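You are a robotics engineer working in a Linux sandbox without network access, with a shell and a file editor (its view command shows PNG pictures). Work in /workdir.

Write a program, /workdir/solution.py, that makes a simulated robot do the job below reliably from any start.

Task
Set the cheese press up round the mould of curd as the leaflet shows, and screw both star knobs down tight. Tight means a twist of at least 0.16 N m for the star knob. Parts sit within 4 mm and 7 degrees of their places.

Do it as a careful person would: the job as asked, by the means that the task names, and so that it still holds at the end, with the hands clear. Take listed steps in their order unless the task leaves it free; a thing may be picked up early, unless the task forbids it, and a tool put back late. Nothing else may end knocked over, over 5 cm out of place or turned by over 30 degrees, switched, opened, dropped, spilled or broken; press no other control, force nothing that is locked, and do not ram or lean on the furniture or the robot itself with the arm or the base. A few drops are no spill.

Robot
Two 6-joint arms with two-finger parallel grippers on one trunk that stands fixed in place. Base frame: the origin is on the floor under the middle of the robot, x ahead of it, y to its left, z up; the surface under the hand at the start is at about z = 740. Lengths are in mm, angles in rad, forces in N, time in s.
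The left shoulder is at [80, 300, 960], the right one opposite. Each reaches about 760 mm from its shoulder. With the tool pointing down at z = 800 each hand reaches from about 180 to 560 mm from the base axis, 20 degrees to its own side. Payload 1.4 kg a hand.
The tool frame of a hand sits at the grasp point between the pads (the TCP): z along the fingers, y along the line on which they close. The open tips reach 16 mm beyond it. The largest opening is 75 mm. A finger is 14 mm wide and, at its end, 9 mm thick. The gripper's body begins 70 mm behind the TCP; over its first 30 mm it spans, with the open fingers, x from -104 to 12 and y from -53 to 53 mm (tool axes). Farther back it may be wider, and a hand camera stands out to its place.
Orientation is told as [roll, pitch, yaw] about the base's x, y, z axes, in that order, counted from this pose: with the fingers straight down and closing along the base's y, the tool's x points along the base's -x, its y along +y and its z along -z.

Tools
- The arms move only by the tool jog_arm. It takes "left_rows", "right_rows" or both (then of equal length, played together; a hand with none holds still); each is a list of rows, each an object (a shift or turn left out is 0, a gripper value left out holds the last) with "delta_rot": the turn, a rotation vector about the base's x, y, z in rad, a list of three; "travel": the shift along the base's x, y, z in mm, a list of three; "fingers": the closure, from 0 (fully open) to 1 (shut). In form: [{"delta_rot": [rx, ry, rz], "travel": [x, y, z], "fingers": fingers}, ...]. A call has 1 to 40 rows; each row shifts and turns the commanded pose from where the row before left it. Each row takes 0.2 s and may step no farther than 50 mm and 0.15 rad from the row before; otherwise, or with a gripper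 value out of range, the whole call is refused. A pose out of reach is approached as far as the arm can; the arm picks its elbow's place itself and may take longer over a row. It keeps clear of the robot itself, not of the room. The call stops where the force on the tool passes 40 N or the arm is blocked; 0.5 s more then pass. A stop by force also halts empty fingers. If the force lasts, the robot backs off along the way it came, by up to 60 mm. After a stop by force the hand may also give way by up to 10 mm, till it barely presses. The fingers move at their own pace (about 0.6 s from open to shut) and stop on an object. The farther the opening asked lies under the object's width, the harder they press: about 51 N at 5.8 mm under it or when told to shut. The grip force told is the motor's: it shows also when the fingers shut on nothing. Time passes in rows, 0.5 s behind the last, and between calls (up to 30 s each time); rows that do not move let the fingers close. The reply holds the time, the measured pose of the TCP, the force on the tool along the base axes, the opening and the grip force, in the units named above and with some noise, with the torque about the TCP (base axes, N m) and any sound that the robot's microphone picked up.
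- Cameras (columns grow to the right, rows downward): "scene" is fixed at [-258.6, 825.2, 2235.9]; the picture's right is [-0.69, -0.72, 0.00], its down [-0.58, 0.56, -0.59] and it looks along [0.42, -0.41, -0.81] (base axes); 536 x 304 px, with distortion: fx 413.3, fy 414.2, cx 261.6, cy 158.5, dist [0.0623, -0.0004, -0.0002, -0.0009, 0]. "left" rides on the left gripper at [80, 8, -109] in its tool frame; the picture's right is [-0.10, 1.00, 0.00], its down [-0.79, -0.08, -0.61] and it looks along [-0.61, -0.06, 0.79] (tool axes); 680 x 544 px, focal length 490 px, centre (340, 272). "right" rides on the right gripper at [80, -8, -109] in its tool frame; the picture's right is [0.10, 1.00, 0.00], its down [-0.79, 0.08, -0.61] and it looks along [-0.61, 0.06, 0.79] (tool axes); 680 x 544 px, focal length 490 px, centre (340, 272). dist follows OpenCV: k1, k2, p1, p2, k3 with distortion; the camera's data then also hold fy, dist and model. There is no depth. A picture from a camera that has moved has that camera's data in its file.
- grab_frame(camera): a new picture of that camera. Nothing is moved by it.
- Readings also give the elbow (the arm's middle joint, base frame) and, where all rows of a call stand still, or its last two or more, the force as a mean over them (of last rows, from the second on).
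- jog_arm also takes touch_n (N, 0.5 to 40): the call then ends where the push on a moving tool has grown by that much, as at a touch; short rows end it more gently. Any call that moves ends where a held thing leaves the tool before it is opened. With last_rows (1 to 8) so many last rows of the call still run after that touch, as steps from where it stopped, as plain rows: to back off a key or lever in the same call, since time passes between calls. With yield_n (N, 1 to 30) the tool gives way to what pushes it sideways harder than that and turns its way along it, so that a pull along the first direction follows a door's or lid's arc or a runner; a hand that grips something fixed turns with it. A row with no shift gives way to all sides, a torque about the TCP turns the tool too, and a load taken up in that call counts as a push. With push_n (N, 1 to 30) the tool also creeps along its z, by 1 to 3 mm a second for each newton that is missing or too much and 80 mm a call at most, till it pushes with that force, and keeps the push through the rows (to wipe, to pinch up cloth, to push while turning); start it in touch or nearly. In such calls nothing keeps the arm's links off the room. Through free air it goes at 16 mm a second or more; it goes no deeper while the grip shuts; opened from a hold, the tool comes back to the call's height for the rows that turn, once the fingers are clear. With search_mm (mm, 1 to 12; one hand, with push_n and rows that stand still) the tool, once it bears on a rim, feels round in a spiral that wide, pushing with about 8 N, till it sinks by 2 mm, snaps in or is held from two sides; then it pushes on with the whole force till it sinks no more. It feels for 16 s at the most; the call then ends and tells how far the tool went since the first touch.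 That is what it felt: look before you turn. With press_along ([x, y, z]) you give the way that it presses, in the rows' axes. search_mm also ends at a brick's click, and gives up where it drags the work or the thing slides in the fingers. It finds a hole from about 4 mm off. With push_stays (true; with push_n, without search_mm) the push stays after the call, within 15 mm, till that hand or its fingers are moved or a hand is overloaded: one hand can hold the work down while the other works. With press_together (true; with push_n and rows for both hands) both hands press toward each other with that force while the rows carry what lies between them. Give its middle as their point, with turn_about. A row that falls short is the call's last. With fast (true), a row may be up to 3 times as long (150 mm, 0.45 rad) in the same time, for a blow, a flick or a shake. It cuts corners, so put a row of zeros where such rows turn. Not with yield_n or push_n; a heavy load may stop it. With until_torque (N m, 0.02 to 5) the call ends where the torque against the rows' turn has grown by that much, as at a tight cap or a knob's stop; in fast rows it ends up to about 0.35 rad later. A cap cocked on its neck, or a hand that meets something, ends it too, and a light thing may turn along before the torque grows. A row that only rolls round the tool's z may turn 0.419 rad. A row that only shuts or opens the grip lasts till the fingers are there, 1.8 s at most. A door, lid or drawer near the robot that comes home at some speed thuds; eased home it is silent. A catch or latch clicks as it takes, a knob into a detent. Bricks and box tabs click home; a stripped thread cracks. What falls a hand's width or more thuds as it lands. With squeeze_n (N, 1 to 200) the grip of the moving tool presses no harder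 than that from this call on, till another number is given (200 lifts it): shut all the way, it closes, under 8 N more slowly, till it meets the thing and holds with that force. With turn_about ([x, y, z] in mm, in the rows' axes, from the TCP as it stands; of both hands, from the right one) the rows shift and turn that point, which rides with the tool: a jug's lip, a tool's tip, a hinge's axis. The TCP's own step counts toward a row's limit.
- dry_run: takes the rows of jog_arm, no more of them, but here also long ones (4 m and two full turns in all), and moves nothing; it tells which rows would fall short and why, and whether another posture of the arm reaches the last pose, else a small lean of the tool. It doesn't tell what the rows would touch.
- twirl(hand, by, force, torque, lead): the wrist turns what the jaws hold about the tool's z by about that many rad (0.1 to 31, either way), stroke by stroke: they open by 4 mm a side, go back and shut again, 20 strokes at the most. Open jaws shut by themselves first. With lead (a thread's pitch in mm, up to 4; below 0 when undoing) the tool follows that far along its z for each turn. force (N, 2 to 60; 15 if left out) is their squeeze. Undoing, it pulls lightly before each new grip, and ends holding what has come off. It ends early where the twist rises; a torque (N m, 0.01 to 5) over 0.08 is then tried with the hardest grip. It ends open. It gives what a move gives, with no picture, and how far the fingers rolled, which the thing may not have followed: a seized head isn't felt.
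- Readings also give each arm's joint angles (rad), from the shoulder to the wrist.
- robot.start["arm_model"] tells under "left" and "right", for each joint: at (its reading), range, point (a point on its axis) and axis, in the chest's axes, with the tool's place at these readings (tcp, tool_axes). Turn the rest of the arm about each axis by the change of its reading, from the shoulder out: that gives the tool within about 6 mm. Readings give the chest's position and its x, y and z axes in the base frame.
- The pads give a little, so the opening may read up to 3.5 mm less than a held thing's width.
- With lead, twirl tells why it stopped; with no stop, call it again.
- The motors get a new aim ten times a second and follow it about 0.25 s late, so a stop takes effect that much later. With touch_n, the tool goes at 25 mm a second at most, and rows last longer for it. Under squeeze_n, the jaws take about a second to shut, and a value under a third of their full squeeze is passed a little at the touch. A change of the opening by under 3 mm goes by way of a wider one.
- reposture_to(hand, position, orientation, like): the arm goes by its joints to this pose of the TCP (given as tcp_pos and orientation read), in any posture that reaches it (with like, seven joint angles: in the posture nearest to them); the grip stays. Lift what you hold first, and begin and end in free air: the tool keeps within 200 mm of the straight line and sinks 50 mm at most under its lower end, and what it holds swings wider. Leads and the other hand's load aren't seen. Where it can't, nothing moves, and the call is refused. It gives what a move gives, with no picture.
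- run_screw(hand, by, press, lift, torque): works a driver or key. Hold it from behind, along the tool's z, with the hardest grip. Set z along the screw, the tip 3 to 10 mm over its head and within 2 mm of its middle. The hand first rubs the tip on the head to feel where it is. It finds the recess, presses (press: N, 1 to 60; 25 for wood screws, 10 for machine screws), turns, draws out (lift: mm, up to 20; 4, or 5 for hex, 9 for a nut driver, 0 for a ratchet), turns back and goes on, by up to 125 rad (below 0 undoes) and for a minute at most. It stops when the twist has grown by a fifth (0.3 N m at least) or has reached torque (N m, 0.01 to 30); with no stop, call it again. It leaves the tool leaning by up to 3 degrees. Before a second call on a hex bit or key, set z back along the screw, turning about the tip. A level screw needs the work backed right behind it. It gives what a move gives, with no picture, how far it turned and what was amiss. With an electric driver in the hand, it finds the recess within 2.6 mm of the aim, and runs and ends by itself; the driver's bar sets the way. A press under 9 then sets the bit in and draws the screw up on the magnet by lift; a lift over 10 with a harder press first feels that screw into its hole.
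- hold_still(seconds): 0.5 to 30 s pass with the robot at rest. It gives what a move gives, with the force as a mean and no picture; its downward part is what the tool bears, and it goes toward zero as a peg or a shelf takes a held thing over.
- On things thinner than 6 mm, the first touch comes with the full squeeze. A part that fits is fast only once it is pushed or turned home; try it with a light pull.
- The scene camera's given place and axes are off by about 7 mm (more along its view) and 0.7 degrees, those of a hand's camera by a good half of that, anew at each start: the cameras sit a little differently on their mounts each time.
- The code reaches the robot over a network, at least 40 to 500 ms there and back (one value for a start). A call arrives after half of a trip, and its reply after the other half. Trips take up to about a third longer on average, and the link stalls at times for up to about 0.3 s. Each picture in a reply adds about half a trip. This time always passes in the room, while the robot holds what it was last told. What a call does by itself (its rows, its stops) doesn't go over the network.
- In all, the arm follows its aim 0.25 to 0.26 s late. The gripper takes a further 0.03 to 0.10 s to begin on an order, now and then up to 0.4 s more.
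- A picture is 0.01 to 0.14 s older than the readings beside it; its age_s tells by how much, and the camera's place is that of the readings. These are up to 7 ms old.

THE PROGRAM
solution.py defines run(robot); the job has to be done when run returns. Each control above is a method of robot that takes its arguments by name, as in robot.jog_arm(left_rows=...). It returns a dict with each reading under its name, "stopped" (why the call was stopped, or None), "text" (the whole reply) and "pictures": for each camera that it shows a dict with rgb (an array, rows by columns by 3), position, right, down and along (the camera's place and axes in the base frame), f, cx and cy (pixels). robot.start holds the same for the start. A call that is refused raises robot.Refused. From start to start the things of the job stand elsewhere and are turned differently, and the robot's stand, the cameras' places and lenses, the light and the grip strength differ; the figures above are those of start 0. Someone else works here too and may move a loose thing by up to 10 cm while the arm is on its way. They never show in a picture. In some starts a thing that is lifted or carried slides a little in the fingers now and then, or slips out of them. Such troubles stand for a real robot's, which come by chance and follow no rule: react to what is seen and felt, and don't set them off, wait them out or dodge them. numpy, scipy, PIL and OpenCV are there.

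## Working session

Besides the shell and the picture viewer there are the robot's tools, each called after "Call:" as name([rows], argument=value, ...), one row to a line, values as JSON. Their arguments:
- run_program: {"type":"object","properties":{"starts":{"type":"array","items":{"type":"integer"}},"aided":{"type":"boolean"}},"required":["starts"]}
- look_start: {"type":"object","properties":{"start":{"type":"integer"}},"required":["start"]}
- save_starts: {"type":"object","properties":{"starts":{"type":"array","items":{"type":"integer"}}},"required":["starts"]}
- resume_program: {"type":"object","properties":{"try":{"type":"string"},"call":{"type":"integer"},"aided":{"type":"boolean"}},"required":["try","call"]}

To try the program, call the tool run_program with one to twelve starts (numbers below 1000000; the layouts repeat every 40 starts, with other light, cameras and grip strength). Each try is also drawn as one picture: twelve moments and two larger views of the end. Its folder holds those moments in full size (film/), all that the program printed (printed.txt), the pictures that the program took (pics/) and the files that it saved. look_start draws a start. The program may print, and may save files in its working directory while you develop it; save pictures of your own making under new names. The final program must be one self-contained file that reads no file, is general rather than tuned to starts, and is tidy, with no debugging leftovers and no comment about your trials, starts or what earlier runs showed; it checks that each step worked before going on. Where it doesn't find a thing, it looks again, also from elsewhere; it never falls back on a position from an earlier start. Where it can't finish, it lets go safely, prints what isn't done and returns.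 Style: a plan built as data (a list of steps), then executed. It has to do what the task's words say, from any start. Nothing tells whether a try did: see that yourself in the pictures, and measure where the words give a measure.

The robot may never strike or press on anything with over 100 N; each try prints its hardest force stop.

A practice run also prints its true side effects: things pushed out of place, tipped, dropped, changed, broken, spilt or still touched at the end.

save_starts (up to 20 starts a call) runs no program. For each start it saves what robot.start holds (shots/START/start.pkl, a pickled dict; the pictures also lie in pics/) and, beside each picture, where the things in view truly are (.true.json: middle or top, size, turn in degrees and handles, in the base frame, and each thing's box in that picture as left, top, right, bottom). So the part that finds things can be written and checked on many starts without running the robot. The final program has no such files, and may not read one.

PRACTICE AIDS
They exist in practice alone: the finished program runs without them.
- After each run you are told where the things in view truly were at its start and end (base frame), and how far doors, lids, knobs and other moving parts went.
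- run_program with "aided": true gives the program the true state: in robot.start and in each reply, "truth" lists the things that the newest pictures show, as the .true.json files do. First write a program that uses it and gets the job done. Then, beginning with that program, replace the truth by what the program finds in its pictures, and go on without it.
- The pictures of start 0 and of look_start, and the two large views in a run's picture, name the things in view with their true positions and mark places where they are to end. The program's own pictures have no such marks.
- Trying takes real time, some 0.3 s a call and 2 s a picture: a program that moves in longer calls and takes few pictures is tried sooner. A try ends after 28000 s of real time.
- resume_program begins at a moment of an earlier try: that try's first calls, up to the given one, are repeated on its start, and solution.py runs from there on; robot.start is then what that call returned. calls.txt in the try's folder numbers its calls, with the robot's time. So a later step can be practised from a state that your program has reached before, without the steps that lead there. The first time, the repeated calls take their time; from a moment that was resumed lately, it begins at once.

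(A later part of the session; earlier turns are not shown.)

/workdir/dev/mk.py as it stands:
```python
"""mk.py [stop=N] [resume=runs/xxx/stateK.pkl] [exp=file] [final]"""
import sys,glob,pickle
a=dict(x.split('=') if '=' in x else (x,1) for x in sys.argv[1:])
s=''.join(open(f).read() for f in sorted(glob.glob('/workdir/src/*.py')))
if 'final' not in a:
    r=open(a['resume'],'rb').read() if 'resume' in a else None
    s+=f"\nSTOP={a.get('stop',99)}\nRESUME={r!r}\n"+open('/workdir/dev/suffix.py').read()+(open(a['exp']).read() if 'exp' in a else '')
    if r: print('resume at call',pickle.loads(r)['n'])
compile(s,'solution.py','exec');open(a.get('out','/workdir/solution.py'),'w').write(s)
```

```bash
cd /workdir && python dev/mk.py final && awk 'length>120' solution.py | wc -l; cp solution.py dev/final_v044.py; cp -r src src_v044; diff dev/final_v043.py solution.py
```

```text
0
575a576,588
>     def hull_of(self, body):
>         """The convex outline of a body in the picture."""
>         points = body.pose.world(body.shape.edges(body.pose.local(self.camera.p))[:, :3])
>         return cv2.convexHull(self.project(points).round().astype(np.int32))
> 
>     def without(self, bodies):
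>         """The same view with the pixels of these bodies masked as well."""
>         view, covered = copy(self), np.zeros(self.free.shape, np.uint8)
>         for body in bodies:
>             cv2.fillConvexPoly(covered, self.hull_of(body), 1)
>         view.free = self.free * (1 - cv2.dilate(covered, np.ones((13, 13), np.uint8)))
>         return view
> 
863,866d875
<     def filled(pixels):
<         return cv2.fillConvexPoly(np.zeros_like(coloured), cv2.convexHull(pixels.round().astype(np.int32)), 1)
< 
<     whole = filled(view.project(body.pose.world(body.shape.edges(body.pose.local(view.camera.p))[:, :3])))
870c879,881
<     inside, outside = filled(pixels), cv2.dilate(whole, np.ones((15, 15))) - cv2.dilate(whole, np.ones((5, 5)))
---
>     inside, whole = (cv2.fillConvexPoly(np.zeros_like(coloured), hull, 1)
>                      for hull in (cv2.convexHull(pixels.round().astype(np.int32)), view.hull_of(body)))
>     outside = cv2.dilate(whole, np.ones((15, 15))) - cv2.dilate(whole, np.ones((5, 5)))
1053a1065,1075
>     def intruder(self, view, in_the_way):
>         """A loose thing that a view shows at a new place which is in the way; None if there is none."""
>         view = view.without(thing.body for thing in self.things)
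>         for part in dict.fromkeys(thing.part for thing in self.things if not thing.fitted):
>             for spot in colour_spots([view], part, self.in_sight()):
>                 if self.is_free(part, spot) and in_the_way(Body(part.bulk, spot)):
>                     match = match_part(view, part, all_ways_round(part, spot), resting_spread(part, 7), self.in_sight())
>                     if match and self.is_free(part, match.pose):
>                         return Thing(part, match.pose, 3)
>         return None
> 
1749a1772,1779
>     def check_way(self, hand, view, tool):
>         """Makes sure that nothing has been moved to where the open fingers are about to go."""
>         poses, balls = [*hand.pose.way_to(tool, 10, 1), tool], hand_balls(hand.side, hand.opening)
>         intruder = self.room.intruder(view, lambda body: clearance(hand.model, poses, balls, [body]).min() < 15)
>         if intruder:
>             self.room.things.append(intruder)
>             raise Trouble(f"a {intruder.part.name} has come into the way")
> 
1755c1785,1786
<             match = match_part(hand.look().between_fingers(), part, all_ways_round(part, thing.pose),
---
>             view = hand.look()
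>             match = match_part(view.between_fingers(), part, all_ways_round(part, thing.pose),
1764a1796
>                 self.check_way(hand, view, tool)
```

Call:
run_program(starts=[352,355,356,358,359,361,364,368,369,372,375,379])

```text
start 352: the program ran to its end; ended at 1080 s after 463 calls; force stops 0; side effects: none; picture: runs/044_start352/film.png
truly, at the start (base frame, mm): whey tray middle [429.0, 162.0, 751.0], turned -80.0 degrees; curd mould middle [642.0, 148.0, 779.0], turned -87.0 degrees; press follower middle [653.0, 276.0, 763.0], turned 138.0 degrees; pusher block middle [323.0, 292.0, 761.0], turned 48.0 degrees; pressure bar middle [374.0, -93.0, 749.0], turned -93.0 degrees; press spring middle [526.0, -379.0, 756.0], turned -68.0 degrees; brass collar middle [395.0, -236.0, 748.0], turned 104.0 degrees; press spring middle [319.0, -85.0, 756.0], turned -140.0 degrees; brass collar middle [457.0, -252.0, 748.0], turned 81.0 degrees; star knob middle [461.0, -360.0, 754.0], turned 141.0 degrees; star knob middle [361.0, -303.0, 754.0], turned -41.0 degrees; press leaflet middle [690.0, -147.0, 873.0], turned -91.0 degrees; linen tray middle [338.0, 602.0, 758.0], turned -90.0 degrees; cream spout middle [377.0, -620.0, 757.0], turned 100.0 degrees
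truly, at the end (base frame, mm): whey tray middle [504.0, -55.0, 773.0], turned -102.0 degrees; curd mould middle [505.0, -56.0, 806.0], turned -51.0 degrees; press follower middle [505.0, -55.0, 842.0], turned 108.0 degrees; pusher block middle [506.0, -55.0, 852.0], turned 5.0 degrees; pressure bar middle [503.0, -55.0, 882.0], turned -90.0 degrees; press spring middle [502.0, -144.0, 907.0], turned -33.0 degrees; brass collar middle [503.0, 32.0, 931.0], turned 134.0 degrees; press spring middle [503.0, 34.0, 907.0], turned -120.0 degrees; brass collar middle [502.0, -143.0, 931.0], turned 91.0 degrees; star knob middle [503.0, -143.0, 954.0], turned -31.0 degrees; star knob middle [503.0, 33.0, 954.0], turned -128.0 degrees; linen tray middle [338.0, 602.0, 758.0], turned -90.0 degrees; cream spout middle [377.0, -620.0, 757.0], turned 100.0 degrees; skim milk spout middle [213.0, -675.0, 757.0], turned 82.0 degrees; tap plug middle [443.0, -755.0, 799.0], turned 90.0 degrees
While trying to fit the mould: the mould is not where it was.

start 355: the program ran to its end; ended at 966 s after 476 calls; force stops 0; side effects: none; picture: runs/044_start355/film.png
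truly, at the start (base frame, mm): whey tray middle [319.0, 275.0, 751.0], turned 70.0 degrees; curd mould middle [491.0, 191.0, 779.0], turned 96.0 degrees; press follower middle [607.0, 285.0, 763.0], turned -109.0 degrees; pusher block middle [610.0, 181.0, 761.0], turned -67.0 degrees; pressure bar middle [325.0, -18.0, 749.0], turned -96.0 degrees; press spring middle [258.0, 26.0, 756.0], turned -46.0 degrees; brass collar middle [425.0, -189.0, 748.0], turned -25.0 degrees; press spring middle [478.0, -241.0, 756.0], turned -93.0 degrees; brass collar middle [490.0, -176.0, 748.0], turned 23.0 degrees; star knob middle [402.0, -317.0, 754.0], turned -157.0 degrees; star knob middle [493.0, -354.0, 754.0], turned -122.0 degrees; press leaflet middle [646.0, -148.0, 873.0], turned -90.0 degrees; cream spout middle [327.0, -570.0, 757.0], turned 100.0 degrees; linen tray middle [288.0, 652.0, 758.0], turned -90.0 degrees; tap plug middle [393.0, -705.0, 799.0], turned 90.0 degrees; tap block middle [393.0, -705.0, 754.0], turned 90.0 degrees
truly, at the end (base frame, mm): whey tray middle [454.0, -4.0, 773.0], turned 68.0 degrees; curd mould middle [455.0, -4.0, 806.0], turned 77.0 degrees; press follower middle [454.0, -5.0, 842.0], turned -110.0 degrees; pusher block middle [454.0, -6.0, 852.0], turned -87.0 degrees; pressure bar middle [453.0, -5.0, 882.0], turned -90.0 degrees; press spring middle [453.0, 84.0, 907.0], turned -11.0 degrees; brass collar middle [453.0, -93.0, 931.0], turned -5.0 degrees; press spring middle [452.0, -94.0, 907.0], turned -74.0 degrees; brass collar middle [453.0, 83.0, 931.0], turned 53.0 degrees; star knob middle [453.0, 83.0, 954.0], turned 60.0 degrees; star knob middle [453.0, -93.0, 954.0], turned 99.0 degrees; cream spout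 middle [327.0, -570.0, 757.0], turned 100.0 degrees; linen tray middle [288.0, 652.0, 758.0], turned -90.0 degrees; tap plug middle [393.0, -705.0, 799.0], turned 90.0 degrees; skim milk spout middle [163.0, -625.0, 757.0], turned 82.0 degrees; tap block middle [393.0, -705.0, 754.0], turned 90.0 degrees
While trying to fit the whey tray: the whey tray is not where it was.

start 356: the program ran to its end; ended at 1062 s after 481 calls; force stops 0; side effects: none; picture: runs/044_start356/film.png
truly, at the start (base frame, mm): whey tray middle [406.0, 270.0, 751.0], turned -77.0 degrees; curd mould middle [626.0, 202.0, 779.0], turned -166.0 degrees; press follower middle [585.0, 343.0, 763.0], turned 112.0 degrees; pusher block middle [369.0, 402.0, 761.0], turned -156.0 degrees; pressure bar middle [323.0, 70.0, 749.0], turned -84.0 degrees; press spring middle [424.0, -202.0, 756.0], turned 106.0 degrees; brass collar middle [349.0, -287.0, 748.0], turned 171.0 degrees; press spring middle [498.0, -259.0, 756.0], turned 34.0 degrees; brass collar middle [449.0, -111.0, 748.0], turned -135.0 degrees; star knob middle [332.0, -220.0, 754.0], turned -50.0 degrees; star knob middle [337.0, -105.0, 754.0], turned 59.0 degrees; cream spout middle [327.0, -520.0, 757.0], turned 100.0 degrees; press leaflet middle [639.0, -81.0, 873.0], turned -92.0 degrees; separator leaflet middle [597.0, -630.0, 873.0], turned -90.0 degrees; skim milk spout middle [163.0, -575.0, 757.0], turned 82.0 degrees; linen tray middle [288.0, 702.0, 758.0], turned -90.0 degrees
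truly, at the end (base frame, mm): whey tray middle [453.0, 45.0, 773.0], turned -157.0 degrees; curd mould middle [452.0, 44.0, 806.0], turned -119.0 degrees; press follower middle [453.0, 45.0, 842.0], turned 73.0 degrees; pusher block middle [453.0, 45.0, 852.0], turned 154.0 degrees; pressure bar middle [454.0, 45.0, 882.0], turned -90.0 degrees; press spring middle [451.0, 133.0, 907.0], turned 137.0 degrees; brass collar middle [452.0, -43.0, 931.0], turned -155.0 degrees; press spring middle [452.0, -43.0, 907.0], turned 65.0 degrees; brass collar middle [452.0, 133.0, 931.0], turned -172.0 degrees; star knob middle [453.0, -43.0, 954.0], turned 165.0 degrees; star knob middle [453.0, 133.0, 954.0], turned -83.0 degrees; cream spout middle [327.0, -520.0, 757.0], turned 100.0 degrees; skim milk spout middle [163.0, -575.0, 757.0], turned 82.0 degrees; separator leaflet middle [597.0, -630.0, 873.0], turned -90.0 degrees; linen tray middle [288.0, 702.0, 758.0], turned -90.0 degrees
While trying to fit the collar on the left rod: the collar slipped out of the right hand.

start 358: the program ran to its end; ended at 1112 s after 536 calls; force stops 0; side effects: none; picture: runs/044_start358/film.png
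truly, at the start (base frame, mm): whey tray middle [446.0, 227.0, 751.0], turned -168.0 degrees; curd mould middle [683.0, 185.0, 779.0], turned 48.0 degrees; press follower middle [504.0, 358.0, 763.0], turned 2.0 degrees; pusher block middle [410.0, 100.0, 761.0], turned 180.0 degrees; pressure bar middle [460.0, -53.0, 749.0], turned 90.0 degrees; press spring middle [436.0, -309.0, 756.0], turned 156.0 degrees; brass collar middle [392.0, 11.0, 748.0], turned -103.0 degrees; press spring middle [557.0, -172.0, 756.0], turned -61.0 degrees; brass collar middle [381.0, -305.0, 748.0], turned -31.0 degrees; star knob middle [489.0, -232.0, 754.0], turned 154.0 degrees; star knob middle [556.0, -334.0, 754.0], turned 63.0 degrees; cream spout middle [427.0, -570.0, 757.0], turned 100.0 degrees; press leaflet middle [734.0, -133.0, 873.0], turned -91.0 degrees; linen tray middle [388.0, 652.0, 758.0], turned -90.0 degrees; skim milk spout middle [263.0, -625.0, 757.0], turned 82.0 degrees; tap plug middle [493.0, -705.0, 799.0], turned 90.0 degrees
truly, at the end (base frame, mm): whey tray middle [554.0, -6.0, 773.0], turned 175.0 degrees; curd mould middle [555.0, -6.0, 806.0], turned 24.0 degrees; press follower middle [556.0, -6.0, 842.0], turned -40.0 degrees; pusher block middle [556.0, -6.0, 852.0], turned -174.0 degrees; pressure bar middle [553.0, -5.0, 882.0], turned -90.0 degrees; press spring middle [553.0, -94.0, 907.0], turned 175.0 degrees; brass collar middle [552.0, 83.0, 931.0], turned -83.0 degrees; press spring middle [553.0, 83.0, 907.0], turned -46.0 degrees; brass collar middle [553.0, -93.0, 931.0], turned -17.0 degrees; star knob middle [553.0, 83.0, 954.0], turned -16.0 degrees; star knob middle [553.0, -93.0, 954.0], turned -82.0 degrees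; cream spout middle [427.0, -570.0, 757.0], turned 100.0 degrees; skim milk spout middle [263.0, -625.0, 757.0], turned 82.0 degrees; linen tray middle [388.0, 652.0, 758.0], turned -90.0 degrees; tap plug middle [493.0, -705.0, 799.0], turned 90.0 degrees

start 359: the program ran to its end; ended at 1063 s after 477 calls; force stops 0; side effects: none; picture: runs/044_start359/film.png
truly, at the start (base frame, mm): whey tray middle [366.0, 206.0, 751.0], turned -45.0 degrees; curd mould middle [655.0, 156.0, 779.0], turned -106.0 degrees; press follower middle [551.0, 311.0, 763.0], turned -168.0 degrees; pusher block middle [370.0, 346.0, 761.0], turned 90.0 degrees; pressure bar middle [377.0, -31.0, 749.0], turned -90.0 degrees; press spring middle [537.0, -243.0, 756.0], turned -110.0 degrees; brass collar middle [389.0, -229.0, 748.0], turned 59.0 degrees; brass collar middle [366.0, -304.0, 748.0], turned -170.0 degrees; star knob middle [525.0, -164.0, 754.0], turned -149.0 degrees; star knob middle [449.0, -154.0, 754.0], turned 40.0 degrees; cream spout middle [377.0, -570.0, 757.0], turned 100.0 degrees; press leaflet middle [685.0, -135.0, 873.0], turned -93.0 degrees; linen tray middle [338.0, 652.0, 758.0], turned -90.0 degrees; tap plug middle [443.0, -705.0, 799.0], turned 90.0 degrees; skim milk spout middle [213.0, -625.0, 757.0], turned 82.0 degrees; tap block middle [443.0, -705.0, 754.0], turned 90.0 degrees
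truly, at the end (base frame, mm): whey tray middle [504.0, -6.0, 773.0], turned -52.0 degrees; curd mould middle [504.0, -7.0, 806.0], turned -129.0 degrees; press follower middle [503.0, -6.0, 842.0], turned 160.0 degrees; pusher block middle [503.0, -6.0, 852.0], turned 60.0 degrees; pressure bar middle [503.0, -5.0, 882.0], turned -90.0 degrees; press spring middle [502.0, -94.0, 907.0], turned -99.0 degrees; brass collar middle [504.0, 83.0, 931.0], turned 84.0 degrees; press spring middle [502.0, 84.0, 907.0], turned 69.0 degrees; brass collar middle [504.0, -93.0, 931.0], turned -149.0 degrees; star knob middle [503.0, -93.0, 954.0], turned -37.0 degrees; star knob middle [503.0, 83.0, 954.0], turned 170.0 degrees; cream spout middle [377.0, -570.0, 757.0], turned 100.0 degrees; linen tray middle [338.0, 652.0, 758.0], turned -90.0 degrees; skim milk spout middle [213.0, -625.0, 757.0], turned 82.0 degrees
While trying to fit the follower: the follower is not where it was.

start 361: the program ran to its end; ended at 1020 s after 508 calls; force stops 0; side effects: none; picture: runs/044_start361/film.png
truly, at the start (base frame, mm): whey tray middle [437.0, 212.0, 751.0], turned 91.0 degrees; curd mould middle [693.0, 212.0, 779.0], turned 65.0 degrees; press follower middle [587.0, 346.0, 763.0], turned -163.0 degrees; pusher block middle [557.0, 207.0, 761.0], turned 163.0 degrees; pressure bar middle [419.0, 25.0, 749.0], turned -117.0 degrees; press spring middle [544.0, -148.0, 756.0], turned -167.0 degrees; brass collar middle [579.0, -367.0, 748.0], turned 131.0 degrees; press spring middle [464.0, -171.0, 756.0], turned 18.0 degrees; brass collar middle [400.0, -157.0, 748.0], turned -145.0 degrees; star knob middle [555.0, -302.0, 754.0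], turned 12.0 degrees; star knob middle [457.0, -267.0, 754.0], turned 137.0 degrees; cream spout middle [427.0, -570.0, 757.0], turned 100.0 degrees; linen tray middle [388.0, 652.0, 758.0], turned -90.0 degrees; press leaflet middle [733.0, -126.0, 873.0], turned -93.0 degrees
truly, at the end (base frame, mm): whey tray middle [554.0, -5.0, 773.0], turned 77.0 degrees; curd mould middle [555.0, -6.0, 806.0], turned 47.0 degrees; pusher block middle [554.0, -4.0, 852.0], turned 143.0 degrees; pressure bar middle [553.0, -4.0, 882.0], turned -90.0 degrees; press spring middle [552.0, 83.0, 907.0], turned 163.0 degrees; brass collar middle [554.0, -93.0, 931.0], turned -169.0 degrees; press spring middle [553.0, -94.0, 907.0], turned 24.0 degrees; brass collar middle [553.0, 84.0, 931.0], turned -116.0 degrees; star knob middle [553.0, -93.0, 954.0], turned -141.0 degrees; star knob middle [553.0, 83.0, 954.0], turned -23.0 degrees; cream spout middle [427.0, -570.0, 757.0], turned 100.0 degrees; linen tray middle [388.0, 652.0, 758.0], turned -90.0 degrees

start 364: the program ran to its end; ended at 935 s after 456 calls; force stops 0; side effects: none; picture: runs/044_start364/film.png
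truly, at the start (base frame, mm): whey tray middle [390.0, 163.0, 751.0], turned 76.0 degrees; curd mould middle [581.0, 85.0, 779.0], turned -40.0 degrees; press follower middle [608.0, 272.0, 763.0], turned 143.0 degrees; pusher block middle [315.0, 294.0, 761.0], turned 109.0 degrees; pressure bar middle [331.0, -56.0, 749.0], turned -92.0 degrees; press spring middle [271.0, 94.0, 756.0], turned 5.0 degrees; brass collar middle [454.0, -248.0, 748.0], turned 43.0 degrees; press spring middle [390.0, -224.0, 756.0], turned 151.0 degrees; brass collar middle [324.0, -197.0, 748.0], turned 159.0 degrees; star knob middle [461.0, -394.0, 754.0], turned 64.0 degrees; star knob middle [336.0, -291.0, 754.0], turned -140.0 degrees; press leaflet middle [644.0, -205.0, 873.0], turned -90.0 degrees; linen tray middle [288.0, 602.0, 758.0], turned -90.0 degrees; cream spout middle [327.0, -620.0, 757.0], turned 100.0 degrees
truly, at the end (base frame, mm): whey tray middle [453.0, -56.0, 773.0], turned 77.0 degrees; curd mould middle [453.0, -57.0, 806.0], turned -77.0 degrees; pressure bar middle [454.0, -56.0, 882.0], turned -90.0 degrees; press spring middle [452.0, 34.0, 907.0], turned 41.0 degrees; brass collar middle [453.0, -142.0, 931.0], turned 53.0 degrees; brass collar middle [453.0, 33.0, 931.0], turned -170.0 degrees; star knob middle [453.0, -143.0, 954.0], turned -88.0 degrees; star knob middle [453.0, 33.0, 954.0], turned 73.0 degrees; linen tray middle [288.0, 602.0, 758.0], turned -90.0 degrees; cream spout middle [327.0, -620.0, 757.0], turned 100.0 degrees; press leaflet middle [644.0, -205.0, 873.0], turned -90.0 degrees; tap plug middle [393.0, -755.0, 799.0], turned 90.0 degrees; skim milk spout middle [163.0, -675.0, 757.0], turned 82.0 degrees

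start 368: the program ran to its end; ended at 1176 s after 511 calls; force stops 1, the hardest at 42 N; side effects: none; picture: runs/044_start368/film.png
truly, at the start (base frame, mm): whey tray middle [410.0, 224.0, 751.0], turned 59.0 degrees; curd mould middle [661.0, 197.0, 779.0], turned -5.0 degrees; press follower middle [716.0, 365.0, 763.0], turned -101.0 degrees; pusher block middle [383.0, 388.0, 761.0], turned 46.0 degrees; pressure bar middle [389.0, 10.0, 749.0], turned -85.0 degrees; brass collar middle [398.0, -199.0, 748.0], turned 74.0 degrees; press spring middle [545.0, -352.0, 756.0], turned 94.0 degrees; brass collar middle [371.0, -290.0, 748.0], turned 58.0 degrees; star knob middle [508.0, -170.0, 754.0], turned 10.0 degrees; star knob middle [472.0, -297.0, 754.0], turned 42.0 degrees; press leaflet middle [695.0, -178.0, 873.0], turned -91.0 degrees; cream spout middle [377.0, -570.0, 757.0], turned 100.0 degrees; linen tray middle [338.0, 652.0, 758.0], turned -90.0 degrees; tap plug middle [443.0, -705.0, 799.0], turned 90.0 degrees; skim milk spout middle [213.0, -625.0, 757.0], turned 82.0 degrees; tap block middle [443.0, -705.0, 754.0], turned 90.0 degrees
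truly, at the end (base frame, mm): whey tray middle [502.0, -4.0, 773.0], turned -18.0 degrees; curd mould middle [502.0, -5.0, 806.0], turned -26.0 degrees; pressure bar middle [503.0, -4.0, 882.0], turned -90.0 degrees; press spring middle [503.0, 84.0, 907.0], turned -81.0 degrees; brass collar middle [503.0, 83.0, 931.0], turned 108.0 degrees; press spring middle [503.0, -92.0, 907.0], turned 126.0 degrees; brass collar middle [503.0, -93.0, 931.0], turned 90.0 degrees; star knob middle [503.0, 83.0, 954.0], turned -154.0 degrees; star knob middle [503.0, -93.0, 954.0], turned -108.0 degrees; cream spout middle [377.0, -570.0, 757.0], turned 100.0 degrees; linen tray middle [338.0, 652.0, 758.0], turned -90.0 degrees; skim milk spout middle [213.0, -625.0, 757.0], turned 82.0 degrees; tap plug middle [443.0, -705.0, 799.0], turned 90.0 degrees; tap block middle [443.0, -705.0, 754.0], turned 90.0 degrees
While trying to fit the pusher block: the pusher block is not where it was.
While trying to fit the star knob on the left rod: the right hand was stopped: something is in its way.

start 369: the program ran to its end; ended at 1177 s after 507 calls; force stops 0; side effects: none; picture: runs/044_start369/film.png
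truly, at the start (base frame, mm): whey tray middle [400.0, 103.0, 751.0], turned 86.0 degrees; curd mould middle [603.0, 41.0, 779.0], turned 91.0 degrees; press follower middle [527.0, 151.0, 763.0], turned -90.0 degrees; pusher block middle [529.0, 249.0, 761.0], turned -6.0 degrees; pressure bar middle [364.0, -105.0, 749.0], turned -93.0 degrees; press spring middle [342.0, -458.0, 756.0], turned 83.0 degrees; brass collar middle [482.0, -277.0, 748.0], turned -18.0 degrees; press spring middle [334.0, -329.0, 756.0], turned 125.0 degrees; brass collar middle [369.0, -388.0, 748.0], turned 104.0 degrees; star knob middle [461.0, -372.0, 754.0], turned -168.0 degrees; star knob middle [461.0, -464.0, 754.0], turned 32.0 degrees; linen tray middle [338.0, 552.0, 758.0], turned -90.0 degrees; press leaflet middle [697.0, -277.0, 873.0], turned -90.0 degrees; cream spout middle [377.0, -670.0, 757.0], turned 100.0 degrees
truly, at the end (base frame, mm): whey tray middle [505.0, -105.0, 773.0], turned 96.0 degrees; curd mould middle [505.0, -105.0, 806.0], turned 97.0 degrees; press follower middle [504.0, -106.0, 842.0], turned -108.0 degrees; pusher block middle [504.0, -106.0, 852.0], turned -26.0 degrees; pressure bar middle [503.0, -104.0, 882.0], turned -90.0 degrees; press spring middle [502.0, -193.0, 907.0], turned 119.0 degrees; brass collar middle [503.0, -17.0, 931.0], turned 12.0 degrees; press spring middle [502.0, -18.0, 907.0], turned -151.0 degrees; brass collar middle [504.0, -193.0, 931.0], turned 155.0 degrees; star knob middle [503.0, -17.0, 954.0], turned 47.0 degrees; star knob middle [503.0, -193.0, 954.0], turned -109.0 degrees; linen tray middle [338.0, 552.0, 758.0], turned -90.0 degrees; cream spout middle [377.0, -670.0, 757.0], turned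 100.0 degrees; press leaflet middle [697.0, -277.0, 873.0], turned -90.0 degrees
While trying to fit the collar on the right rod: the collar slipped out of the right hand.

start 372: the program ran to its end; ended at 1129 s after 558 calls; force stops 0; side effects: none; picture: runs/044_start372/film.png
truly, at the start (base frame, mm): whey tray middle [468.0, 289.0, 751.0], turned 175.0 degrees; curd mould middle [693.0, 243.0, 779.0], turned -54.0 degrees; press follower middle [638.0, 383.0, 763.0], turned -91.0 degrees; pusher block middle [454.0, 440.0, 761.0], turned 32.0 degrees; pressure bar middle [397.0, 26.0, 749.0], turned -97.0 degrees; press spring middle [459.0, -255.0, 756.0], turned -138.0 degrees; brass collar middle [505.0, -164.0, 748.0], turned -26.0 degrees; press spring middle [409.0, -198.0, 756.0], turned 54.0 degrees; brass collar middle [465.0, 43.0, 748.0], turned 46.0 degrees; star knob middle [564.0, -116.0, 754.0], turned -84.0 degrees; star knob middle [528.0, -258.0, 754.0], turned -120.0 degrees; cream spout middle [427.0, -520.0, 757.0], turned 100.0 degrees; tap plug middle [493.0, -655.0, 799.0], turned 90.0 degrees; press leaflet middle [744.0, -105.0, 873.0], turned -90.0 degrees; tap block middle [493.0, -655.0, 754.0], turned 90.0 degrees; linen tray middle [388.0, 702.0, 758.0], turned -90.0 degrees
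truly, at the end (base frame, mm): whey tray middle [552.0, 45.0, 773.0], turned -132.0 degrees; curd mould middle [552.0, 44.0, 806.0], turned -42.0 degrees; press follower middle [554.0, 44.0, 842.0], turned -130.0 degrees; pusher block middle [553.0, 44.0, 852.0], turned -38.0 degrees; pressure bar middle [553.0, 45.0, 882.0], turned -90.0 degrees; press spring middle [552.0, -44.0, 907.0], turned -119.0 degrees; brass collar middle [552.0, -43.0, 931.0], turned -15.0 degrees; press spring middle [552.0, 133.0, 907.0], turned 88.0 degrees; brass collar middle [553.0, 133.0, 931.0], turned 26.0 degrees; star knob middle [553.0, 133.0, 954.0], turned 50.0 degrees; star knob middle [553.0, -43.0, 954.0], turned 75.0 degrees; cream spout middle [427.0, -520.0, 757.0], turned 100.0 degrees; tap plug middle [493.0, -655.0, 799.0], turned 90.0 degrees; tap block middle [493.0, -655.0, 754.0], turned 90.0 degrees; linen tray middle [388.0, 702.0, 758.0], turned -90.0 degrees
While trying to fit the mould: the mould is not where it was.

start 375: the program ran to its end; ended at 991 s after 490 calls; force stops 0; side effects: none; picture: runs/044_start375/film.png
truly, at the start (base frame, mm): whey tray middle [371.0, 122.0, 751.0], turned -11.0 degrees; curd mould middle [523.0, 155.0, 779.0], turned -121.0 degrees; press follower middle [710.0, 99.0, 763.0], turned 18.0 degrees; pusher block middle [429.0, 268.0, 761.0], turned 79.0 degrees; pressure bar middle [392.0, -145.0, 749.0], turned 80.0 degrees; press spring middle [524.0, -466.0, 756.0], turned -137.0 degrees; brass collar middle [316.0, -99.0, 748.0], turned 62.0 degrees; press spring middle [542.0, -281.0, 756.0], turned 173.0 degrees; brass collar middle [376.0, -478.0, 748.0], turned 72.0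 degrees; star knob middle [430.0, -391.0, 754.0], turned -135.0 degrees; star knob middle [400.0, -302.0, 754.0], turned 105.0 degrees; linen tray middle [338.0, 552.0, 758.0], turned -90.0 degrees; press leaflet middle [694.0, -255.0, 873.0], turned -90.0 degrees; cream spout middle [377.0, -670.0, 757.0], turned 100.0 degrees
truly, at the end (base frame, mm): whey tray middle [504.0, -105.0, 773.0], turned 5.0 degrees; curd mould middle [505.0, -105.0, 806.0], turned -144.0 degrees; press follower middle [505.0, -105.0, 842.0], turned 6.0 degrees; pusher block middle [505.0, -105.0, 852.0], turned 52.0 degrees; pressure bar middle [503.0, -106.0, 882.0], turned -90.0 degrees; press spring middle [504.0, -192.0, 907.0], turned -101.0 degrees; brass collar middle [503.0, -18.0, 931.0], turned 43.0 degrees; press spring middle [501.0, -18.0, 907.0], turned -154.0 degrees; brass collar middle [504.0, -192.0, 931.0], turned 123.0 degrees; star knob middle [503.0, -193.0, 954.0], turned 76.0 degrees; star knob middle [503.0, -17.0, 954.0], turned -39.0 degrees; linen tray middle [338.0, 552.0, 758.0], turned -90.0 degrees; cream spout middle [377.0, -670.0, 757.0], turned 100.0 degrees; press leaflet middle [694.0, -255.0, 873.0], turned -90.0 degrees

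start 379: the program ran to its end; ended at 1005 s after 456 calls; force stops 0; side effects: none; picture: runs/044_start379/film.png
truly, at the start (base frame, mm): whey tray middle [332.0, 256.0, 751.0], turned -108.0 degrees; curd mould middle [619.0, 217.0, 779.0], turned 96.0 degrees; press follower middle [557.0, 348.0, 763.0], turned 77.0 degrees; pusher block middle [384.0, 390.0, 761.0], turned 155.0 degrees; pressure bar middle [334.0, 48.0, 749.0], turned -91.0 degrees; press spring middle [324.0, -295.0, 756.0], turned 144.0 degrees; brass collar middle [280.0, 20.0, 748.0], turned -73.0 degrees; press spring middle [346.0, -182.0, 756.0], turned -96.0 degrees; brass collar middle [423.0, -151.0, 748.0], turned 4.0 degrees; star knob middle [387.0, -271.0, 754.0], turned -142.0 degrees; star knob middle [478.0, -287.0, 754.0], turned 91.0 degrees; cream spout middle [327.0, -520.0, 757.0], turned 100.0 degrees; press leaflet middle [636.0, -85.0, 873.0], turned -90.0 degrees; separator leaflet middle [597.0, -630.0, 873.0], turned -90.0 degrees; skim milk spout middle [163.0, -575.0, 757.0], turned 82.0 degrees; linen tray middle [288.0, 702.0, 758.0], turned -90.0 degrees
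truly, at the end (base frame, mm): whey tray middle [454.0, 45.0, 773.0], turned -113.0 degrees; curd mould middle [455.0, 46.0, 806.0], turned 145.0 degrees; pusher block middle [453.0, 46.0, 852.0], turned 115.0 degrees; pressure bar middle [453.0, 44.0, 882.0], turned -90.0 degrees; brass collar middle [453.0, 133.0, 931.0], turned -33.0 degrees; press spring middle [452.0, 134.0, 907.0], turned -60.0 degrees; star knob middle [453.0, 133.0, 954.0], turned 81.0 degrees; cream spout middle [327.0, -520.0, 757.0], turned 100.0 degrees; skim milk spout middle [163.0, -575.0, 757.0], turned 82.0 degrees; separator leaflet middle [597.0, -630.0, 873.0], turned -90.0 degrees; linen tray middle [288.0, 702.0, 758.0], turned -90.0 degrees
```

```bash
cd /workdir; python - <<'EOF'
import cv2,glob,numpy as np
T=[]
for d in sorted(glob.glob('runs/044_*')):
    F=sorted(glob.glob(d+'/pics/*.png'),key=lambda f:int(f.split('/')[-1].split('_')[0]))
    a=cv2.imread(F[-1])[::-1,::-1];a=cv2.resize((255*(a/255.)**.75).astype(np.uint8),(425,340),interpolation=cv2.INTER_AREA)
    cv2.putText(a,d[-3:]+' '+F[-1].split('/')[-1],(5,20),0,.6,(0,0,255),2);T.append(a)
cv2.imwrite('/tmp/m.png',np.vstack([np.hstack(T[i:i+4]) for i in range(0,12,4)]))
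EOF
grep -n -i "stop\|force" runs/044_start368/calls.txt | head; ls runs/044_start368/pics | grep png | tr '\n' ' '
```

```text
000_left.png 000_right.png 000_scene.png 006_left.png 009_left.png 011_left.png 014_left.png 016_left.png 020_right.png 023_right.png 025_right.png 028_right.png 031_right.png 034_right.png 037_right.png 039_right.png 042_right.png 045_right.png 049_left.png 051_left.png 054_left.png 056_left.png 059_left.png 061_left.png 065_left.png 067_left.png 073_left.png 076_left.png 080_left.png 089_left.png 094_left.png 097_left.png 100_left.png 108_left.png 112_left.png 114_left.png 125_left.png 129_left.png 132_left.png 134_left.png 139_left.png 143_left.png 146_left.png 152_left.png 158_left.png 161_left.png 164_left.png 166_left.png 168_left.png 170_left.png 173_left.png 177_left.png 179_left.png 181_left.png 184_left.png 187_left.png 194_left.png 203_left.png 206_left.png 210_left.png 212_left.png 217_left.png 220_left.png 228_left.png 230_left.png 236_left.png 239_left.png 241_left.png 248_left.png 253_left.png 256_left.png 260_left.png 262_left.png 266_left.png 268_left.png 270_left.png 278_left.png 282_left.png 285_right.png 289_right.png 291_right.png 295_right.png 297_right.png 301_right.png 308_right.png 313_right.png 316_right.png 321_left.png 323_left.png 328_left.png 331_left.png 334_left.png 341_left.png 345_left.png 348_right.png 351_right.png 354_right.png 358_right.png 360_right.png 362_right.png 369_right.png 373_right.png 378_right.png 383_right.png 386_right.png 388_right.png 392_right.png 395_right.png 399_right.png 411_right.png 413_right.png 426_right.png 429_right.png 432_right.png 434_right.png 437_right.png 440_right.png 442_right.png 454_right.png 458_left.png 467_left.png 476_left.png 485_left.png 493_left.png 500_left.png 504_left.png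 508_left.png 512_right.png 525_right.png 533_right.png 541_right.png 552_right.png 558_right.png 563_right.png 
```

View /tmp/m.png

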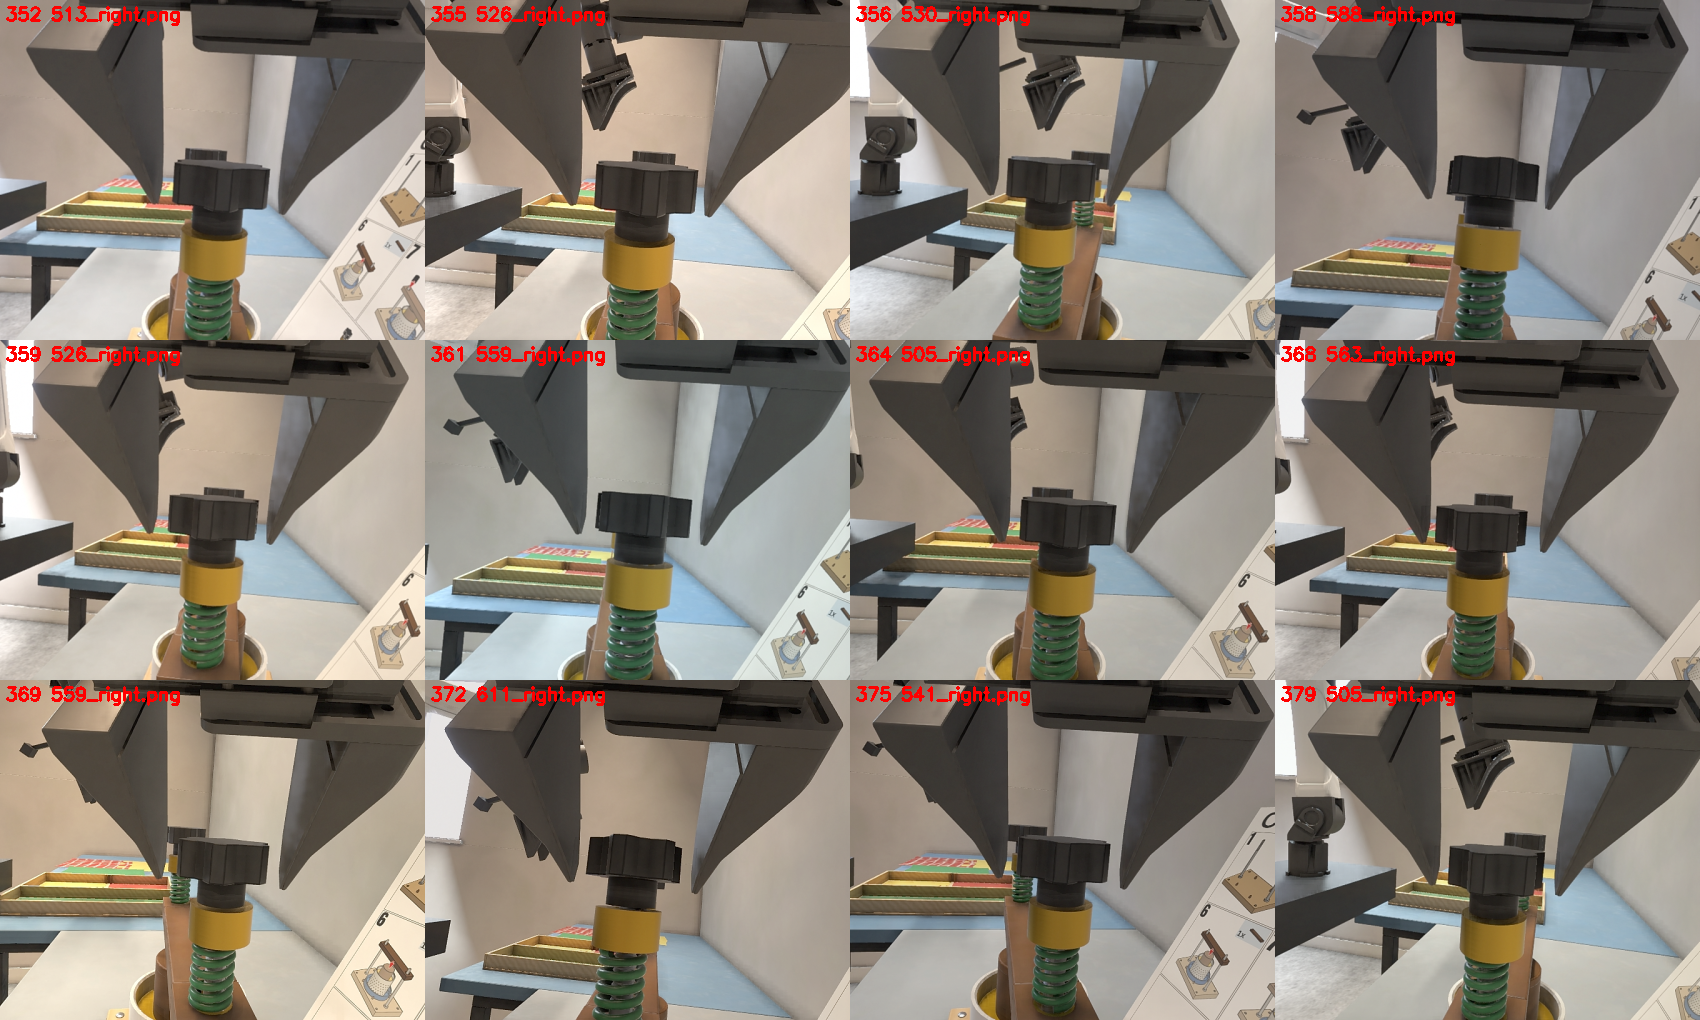

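View /workdir/runs/044_start379/film.png

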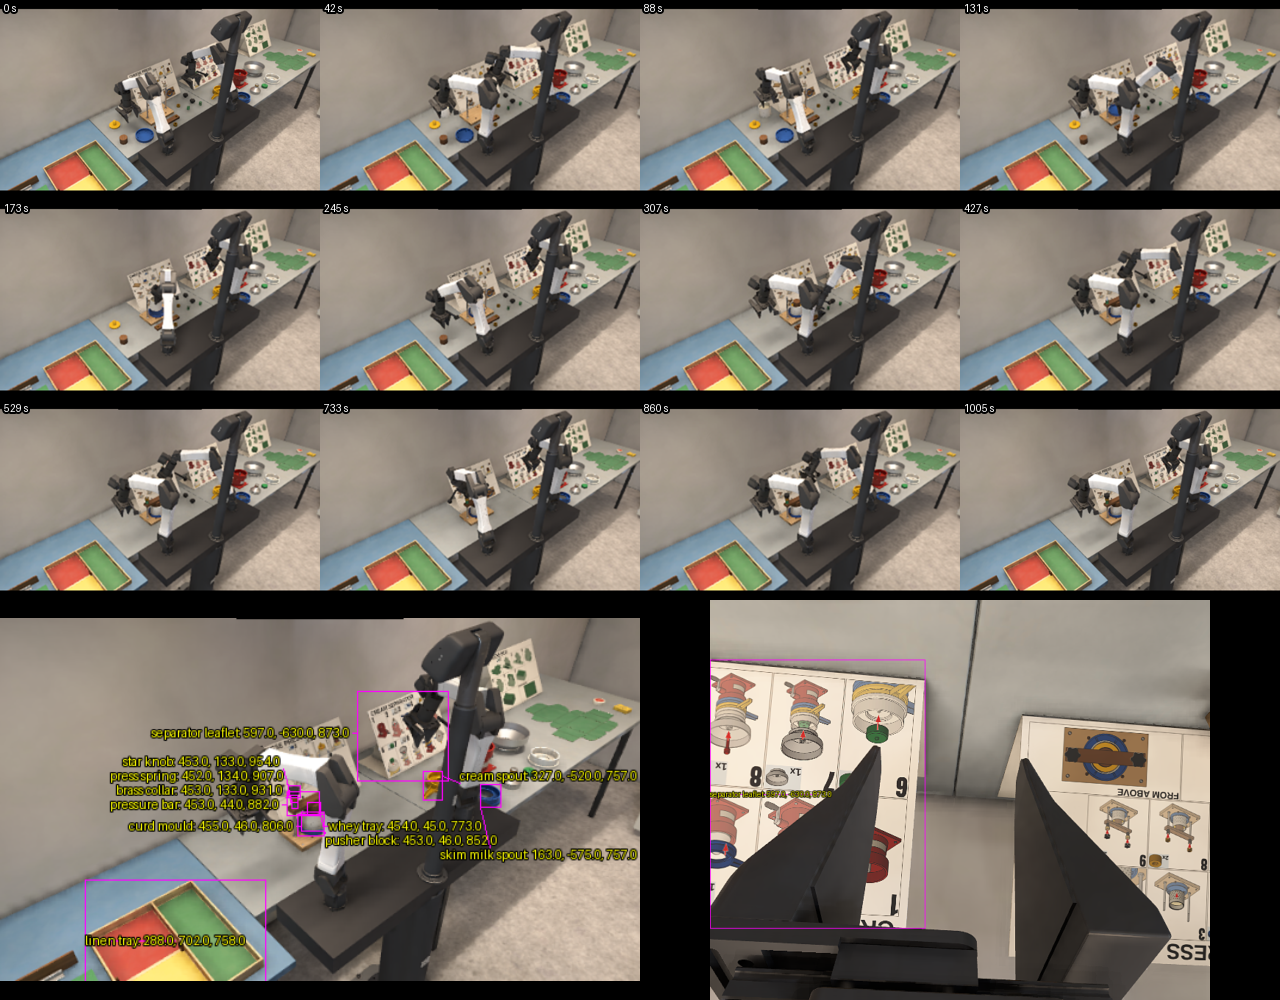

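```bash
cd /workdir && cmp solution.py dev/final_v044.py && echo same && python -m py_compile solution.py && wc -l solution.py && grep -nE "open\(|imwrite|pickle|truth|np\.save|np\.load|\.save\(" solution.py | head -20; ls runs | grep '^044'; for d in runs/044_start*; do echo "== $d"; tail -n 3 $d/printed.txt; done
```

```text
same
2039 solution.py
1130:def wide_open(part):
1134:def just_open(part):
1181:    balls = hand_balls(model.side, wide_open(part) if taking else just_open(part))
1281:        balls = with_load(hand_balls(side, just_open(MOULD)), MOULD, grip.inverse())
1455:        self.open_to(just_open(thing.part))
1783:        hand.travel(tool.shifted(option.way_out), wide_open(part))
1802:            hand.open_to(wide_open(part))
1815:        hand.open_to(KNOB_OPEN if thing.part is KNOB else just_open(thing.part))
044_start352
044_start355
044_start356
044_start358
044_start359
044_start361
044_start364
044_start368
044_start369
044_start372
044_start375
044_start379
== runs/044_start352
While trying to fit the mould: the mould is not where it was.
== runs/044_start355
While trying to fit the whey tray: the whey tray is not where it was.
== runs/044_start356
While trying to fit the collar on the left rod: the collar slipped out of the right hand.
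== runs/044_start358
== runs/044_start359
While trying to fit the follower: the follower is not where it was.
== runs/044_start361
== runs/044_start364
== runs/044_start368
While trying to fit the pusher block: the pusher block is not where it was.
While trying to fit the star knob on the left rod: the right hand was stopped: something is in its way.
== runs/044_start369
While trying to fit the collar on the right rod: the collar slipped out of the right hand.
== runs/044_start372
While trying to fit the mould: the mould is not where it was.
== runs/044_start375
== runs/044_start379
```

```bash
cd /workdir/runs/044_start368 && ls; wc -l calls.txt; head -3 calls.txt; grep -niE "stop|force|block" calls.txt | head -30; echo; sed -n 370,445p calls.txt | cut -c1-220; ls pics | awk -F_ '$1>=360 && $1<=450' | grep png
```

```text
calls.txt
film
film.png
pics
printed.txt
solution.py
511 calls.txt
1 2.7 s jog_arm
2 4.5 s jog_arm
3 6.1 s jog_arm

370 703.6 s jog_arm
371 705.0 s jog_arm
372 706.4 s jog_arm
373 707.8 s jog_arm
374 709.2 s jog_arm
375 710.5 s jog_arm
376 713.9 s jog_arm
377 715.9 s jog_arm
378 717.1 s jog_arm
379 718.5 s jog_arm
380 720.3 s jog_arm
381 720.6 s grab_frame
382 726.5 s jog_arm
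383 727.9 s jog_arm
384 728.2 s grab_frame
385 731.4 s jog_arm
386 732.8 s jog_arm
387 733.1 s grab_frame
388 736.3 s jog_arm
389 736.5 s grab_frame
390 738.5 s jog_arm
391 740.2 s jog_arm
392 740.5 s grab_frame
393 745.9 s jog_arm
394 746.2 s grab_frame
395 749.4 s jog_arm
396 749.7 s grab_frame
397 753.0 s jog_arm
398 754.4 s jog_arm
399 755.8 s jog_arm
400 757.3 s jog_arm
401 758.7 s jog_arm
402 759.9 s jog_arm
403 763.3 s jog_arm
404 765.3 s jog_arm
405 766.5 s jog_arm
406 768.1 s jog_arm
407 769.9 s jog_arm
408 770.3 s grab_frame
409 776.5 s jog_arm
410 780.2 s jog_arm
411 781.6 s jog_arm
412 781.9 s grab_frame
413 785.2 s jog_arm
414 790.4 s jog_arm
415 795.0 s jog_arm
416 799.8 s jog_arm
417 804.2 s jog_arm
418 809.2 s jog_arm
419 813.8 s jog_arm
420 814.1 s grab_frame
421 817.3 s jog_arm
422 822.4 s jog_arm
423 827.1 s jog_arm
424 832.1 s jog_arm
425 836.7 s jog_arm
426 841.7 s jog_arm
427 846.3 s jog_arm
428 846.6 s grab_frame
429 853.6 s jog_arm
430 858.2 s jog_arm
431 859.4 s jog_arm
432 867.9 s jog_arm
433 872.5 s jog_arm
434 880.5 s jog_arm
435 885.3 s jog_arm
436 885.6 s grab_frame
437 895.9 s jog_arm
438 900.5 s jog_arm
439 901.8 s jog_arm
440 909.8 s jog_arm
441 914.4 s jog_arm
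442 922.9 s jog_arm
443 927.5 s jog_arm
444 927.9 s grab_frame
445 939.7 s jog_arm
360_right.png
362_right.png
369_right.png
373_right.png
378_right.png
383_right.png
386_right.png
388_right.png
392_right.png
395_right.png
399_right.png
411_right.png
413_right.png
426_right.png
429_right.png
432_right.png
434_right.png
437_right.png
440_right.png
442_right.png
```

```bash
cd /workdir && grep -n "something is in its way" solution.py; grep -n "def " solution.py | sed -n 95,175p
```

```text
1504:            raise Trouble(f"the {self.side} hand was stopped: {stopped or 'something is in its way'}")
801:def calibrate(models, sightings, press):
805:    def misses(x):
824:def find_leaflet(views, press):
845:def colour_spots(views, part, others, level=0.0):
874:def colour_fill(coloured, view, body, others):
885:def share_in_sight(view, body, others):
891:def all_ways_round(part, pose):
897:def resting_spread(part, doubt, slant=0.003):
902:def match_part(view, part, guesses, spread, others, frame=None):
916:def match_fallen(views, part, others, dropped_at, rests):
921:    def fitted(pose):
924:    def best_of(matches):
940:def finger_balls():
959:def hand_balls(side, opening):
965:def part_balls(part):
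994:    def body(self):
998:    def bulk(self):
1002:    def on_table(self):
1007:    def __init__(self):
1011:    def obstacles(self, without=None):
1014:    def in_sight(self, without=None):
1018:    def loose(self, part):
1021:    def lacks(self, part):
1024:    def assembly(self):
1030:    def is_free(self, part, pose):
1036:    def update(self, view, part):
1038:        def doubt_at(pose, others):
1043:        def thing_near(rough, reach, doubt, others):
1065:    def intruder(self, view, in_the_way):
1076:    def add_fallen(self, views, part):
1078:        def rests(pose):
1090:def gaps(bodies, centres, radii):
1101:def slack(model, poses):
1107:def clearance(model, poses, balls, bodies):
1130:def wide_open(part):
1134:def just_open(part):
1138:def grip_pose(spot, tilt):
1143:def spins(part, for_pick):
1151:def ways_out(tool):
1164:def with_load(balls, part, held):
1170:def exit_gap(model, tool, balls, obstacles):
1178:def best_option(model, room, thing, resting, grip, rise, taking):
1214:    def side(self):
1218:def options_at(models, room, thing, resting, rise):
1221:    def option(side, spot, tilt, taking):
1231:def best_carry(part, source, goal, tried):
1233:    def bother(manner):
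1246:def free_spots(room, thing):
1260:def plan_carry(models, room, thing, goal, lift, rise, tried):
1276:def plan_pull(models, room, thing):
1291:def plan_shove(models, room, thing):
1306:def turning_room(model, obstacles, place, grip):
1318:def plan_strokes(models, room, knob):
1329:def corners_round(model, end):
1338:def corners_between(start, goal, count):
1346:def shortest_way(nodes, passable):
1370:def route(model, start, goal, balls, bodies):
1375:    def passable(poses):
1390:def viewpoints(model, room, point, yaw, tilt, distance, roll, without):
1413:    def __init__(self, robot, side, room):
1422:    def note(self, reply):
1428:    def pose(self):
1431:    def view_of(self, picture):
1434:    def look(self):
1437:    def jog(self, rows, **options):
1451:    def lose_load(self):
1458:    def rows(self, poses, since=None):
1464:    def push(self, *corners, step=30, **options):
1469:    def creep(self, goal, step=4, patience=14):
1486:    def sweep(self, arc, opening, pace=0.14, **options):
1491:    def off(self, pose):
1494:    def at_height(self, z):
1497:    def move(self, *corners, **options):
1506:    def settle(self, pose, within):
1511:    def open_to(self, opening, **options):
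1514:    def travel(self, goal, opening=None):
1526:    def look_at(self, point, yaw, tilt, distance, roll=0.0, without=None):
1536:    def park(self):
1543:def rod_name(at):
1558:    def rise(self):
1561:    def __str__(self):
```

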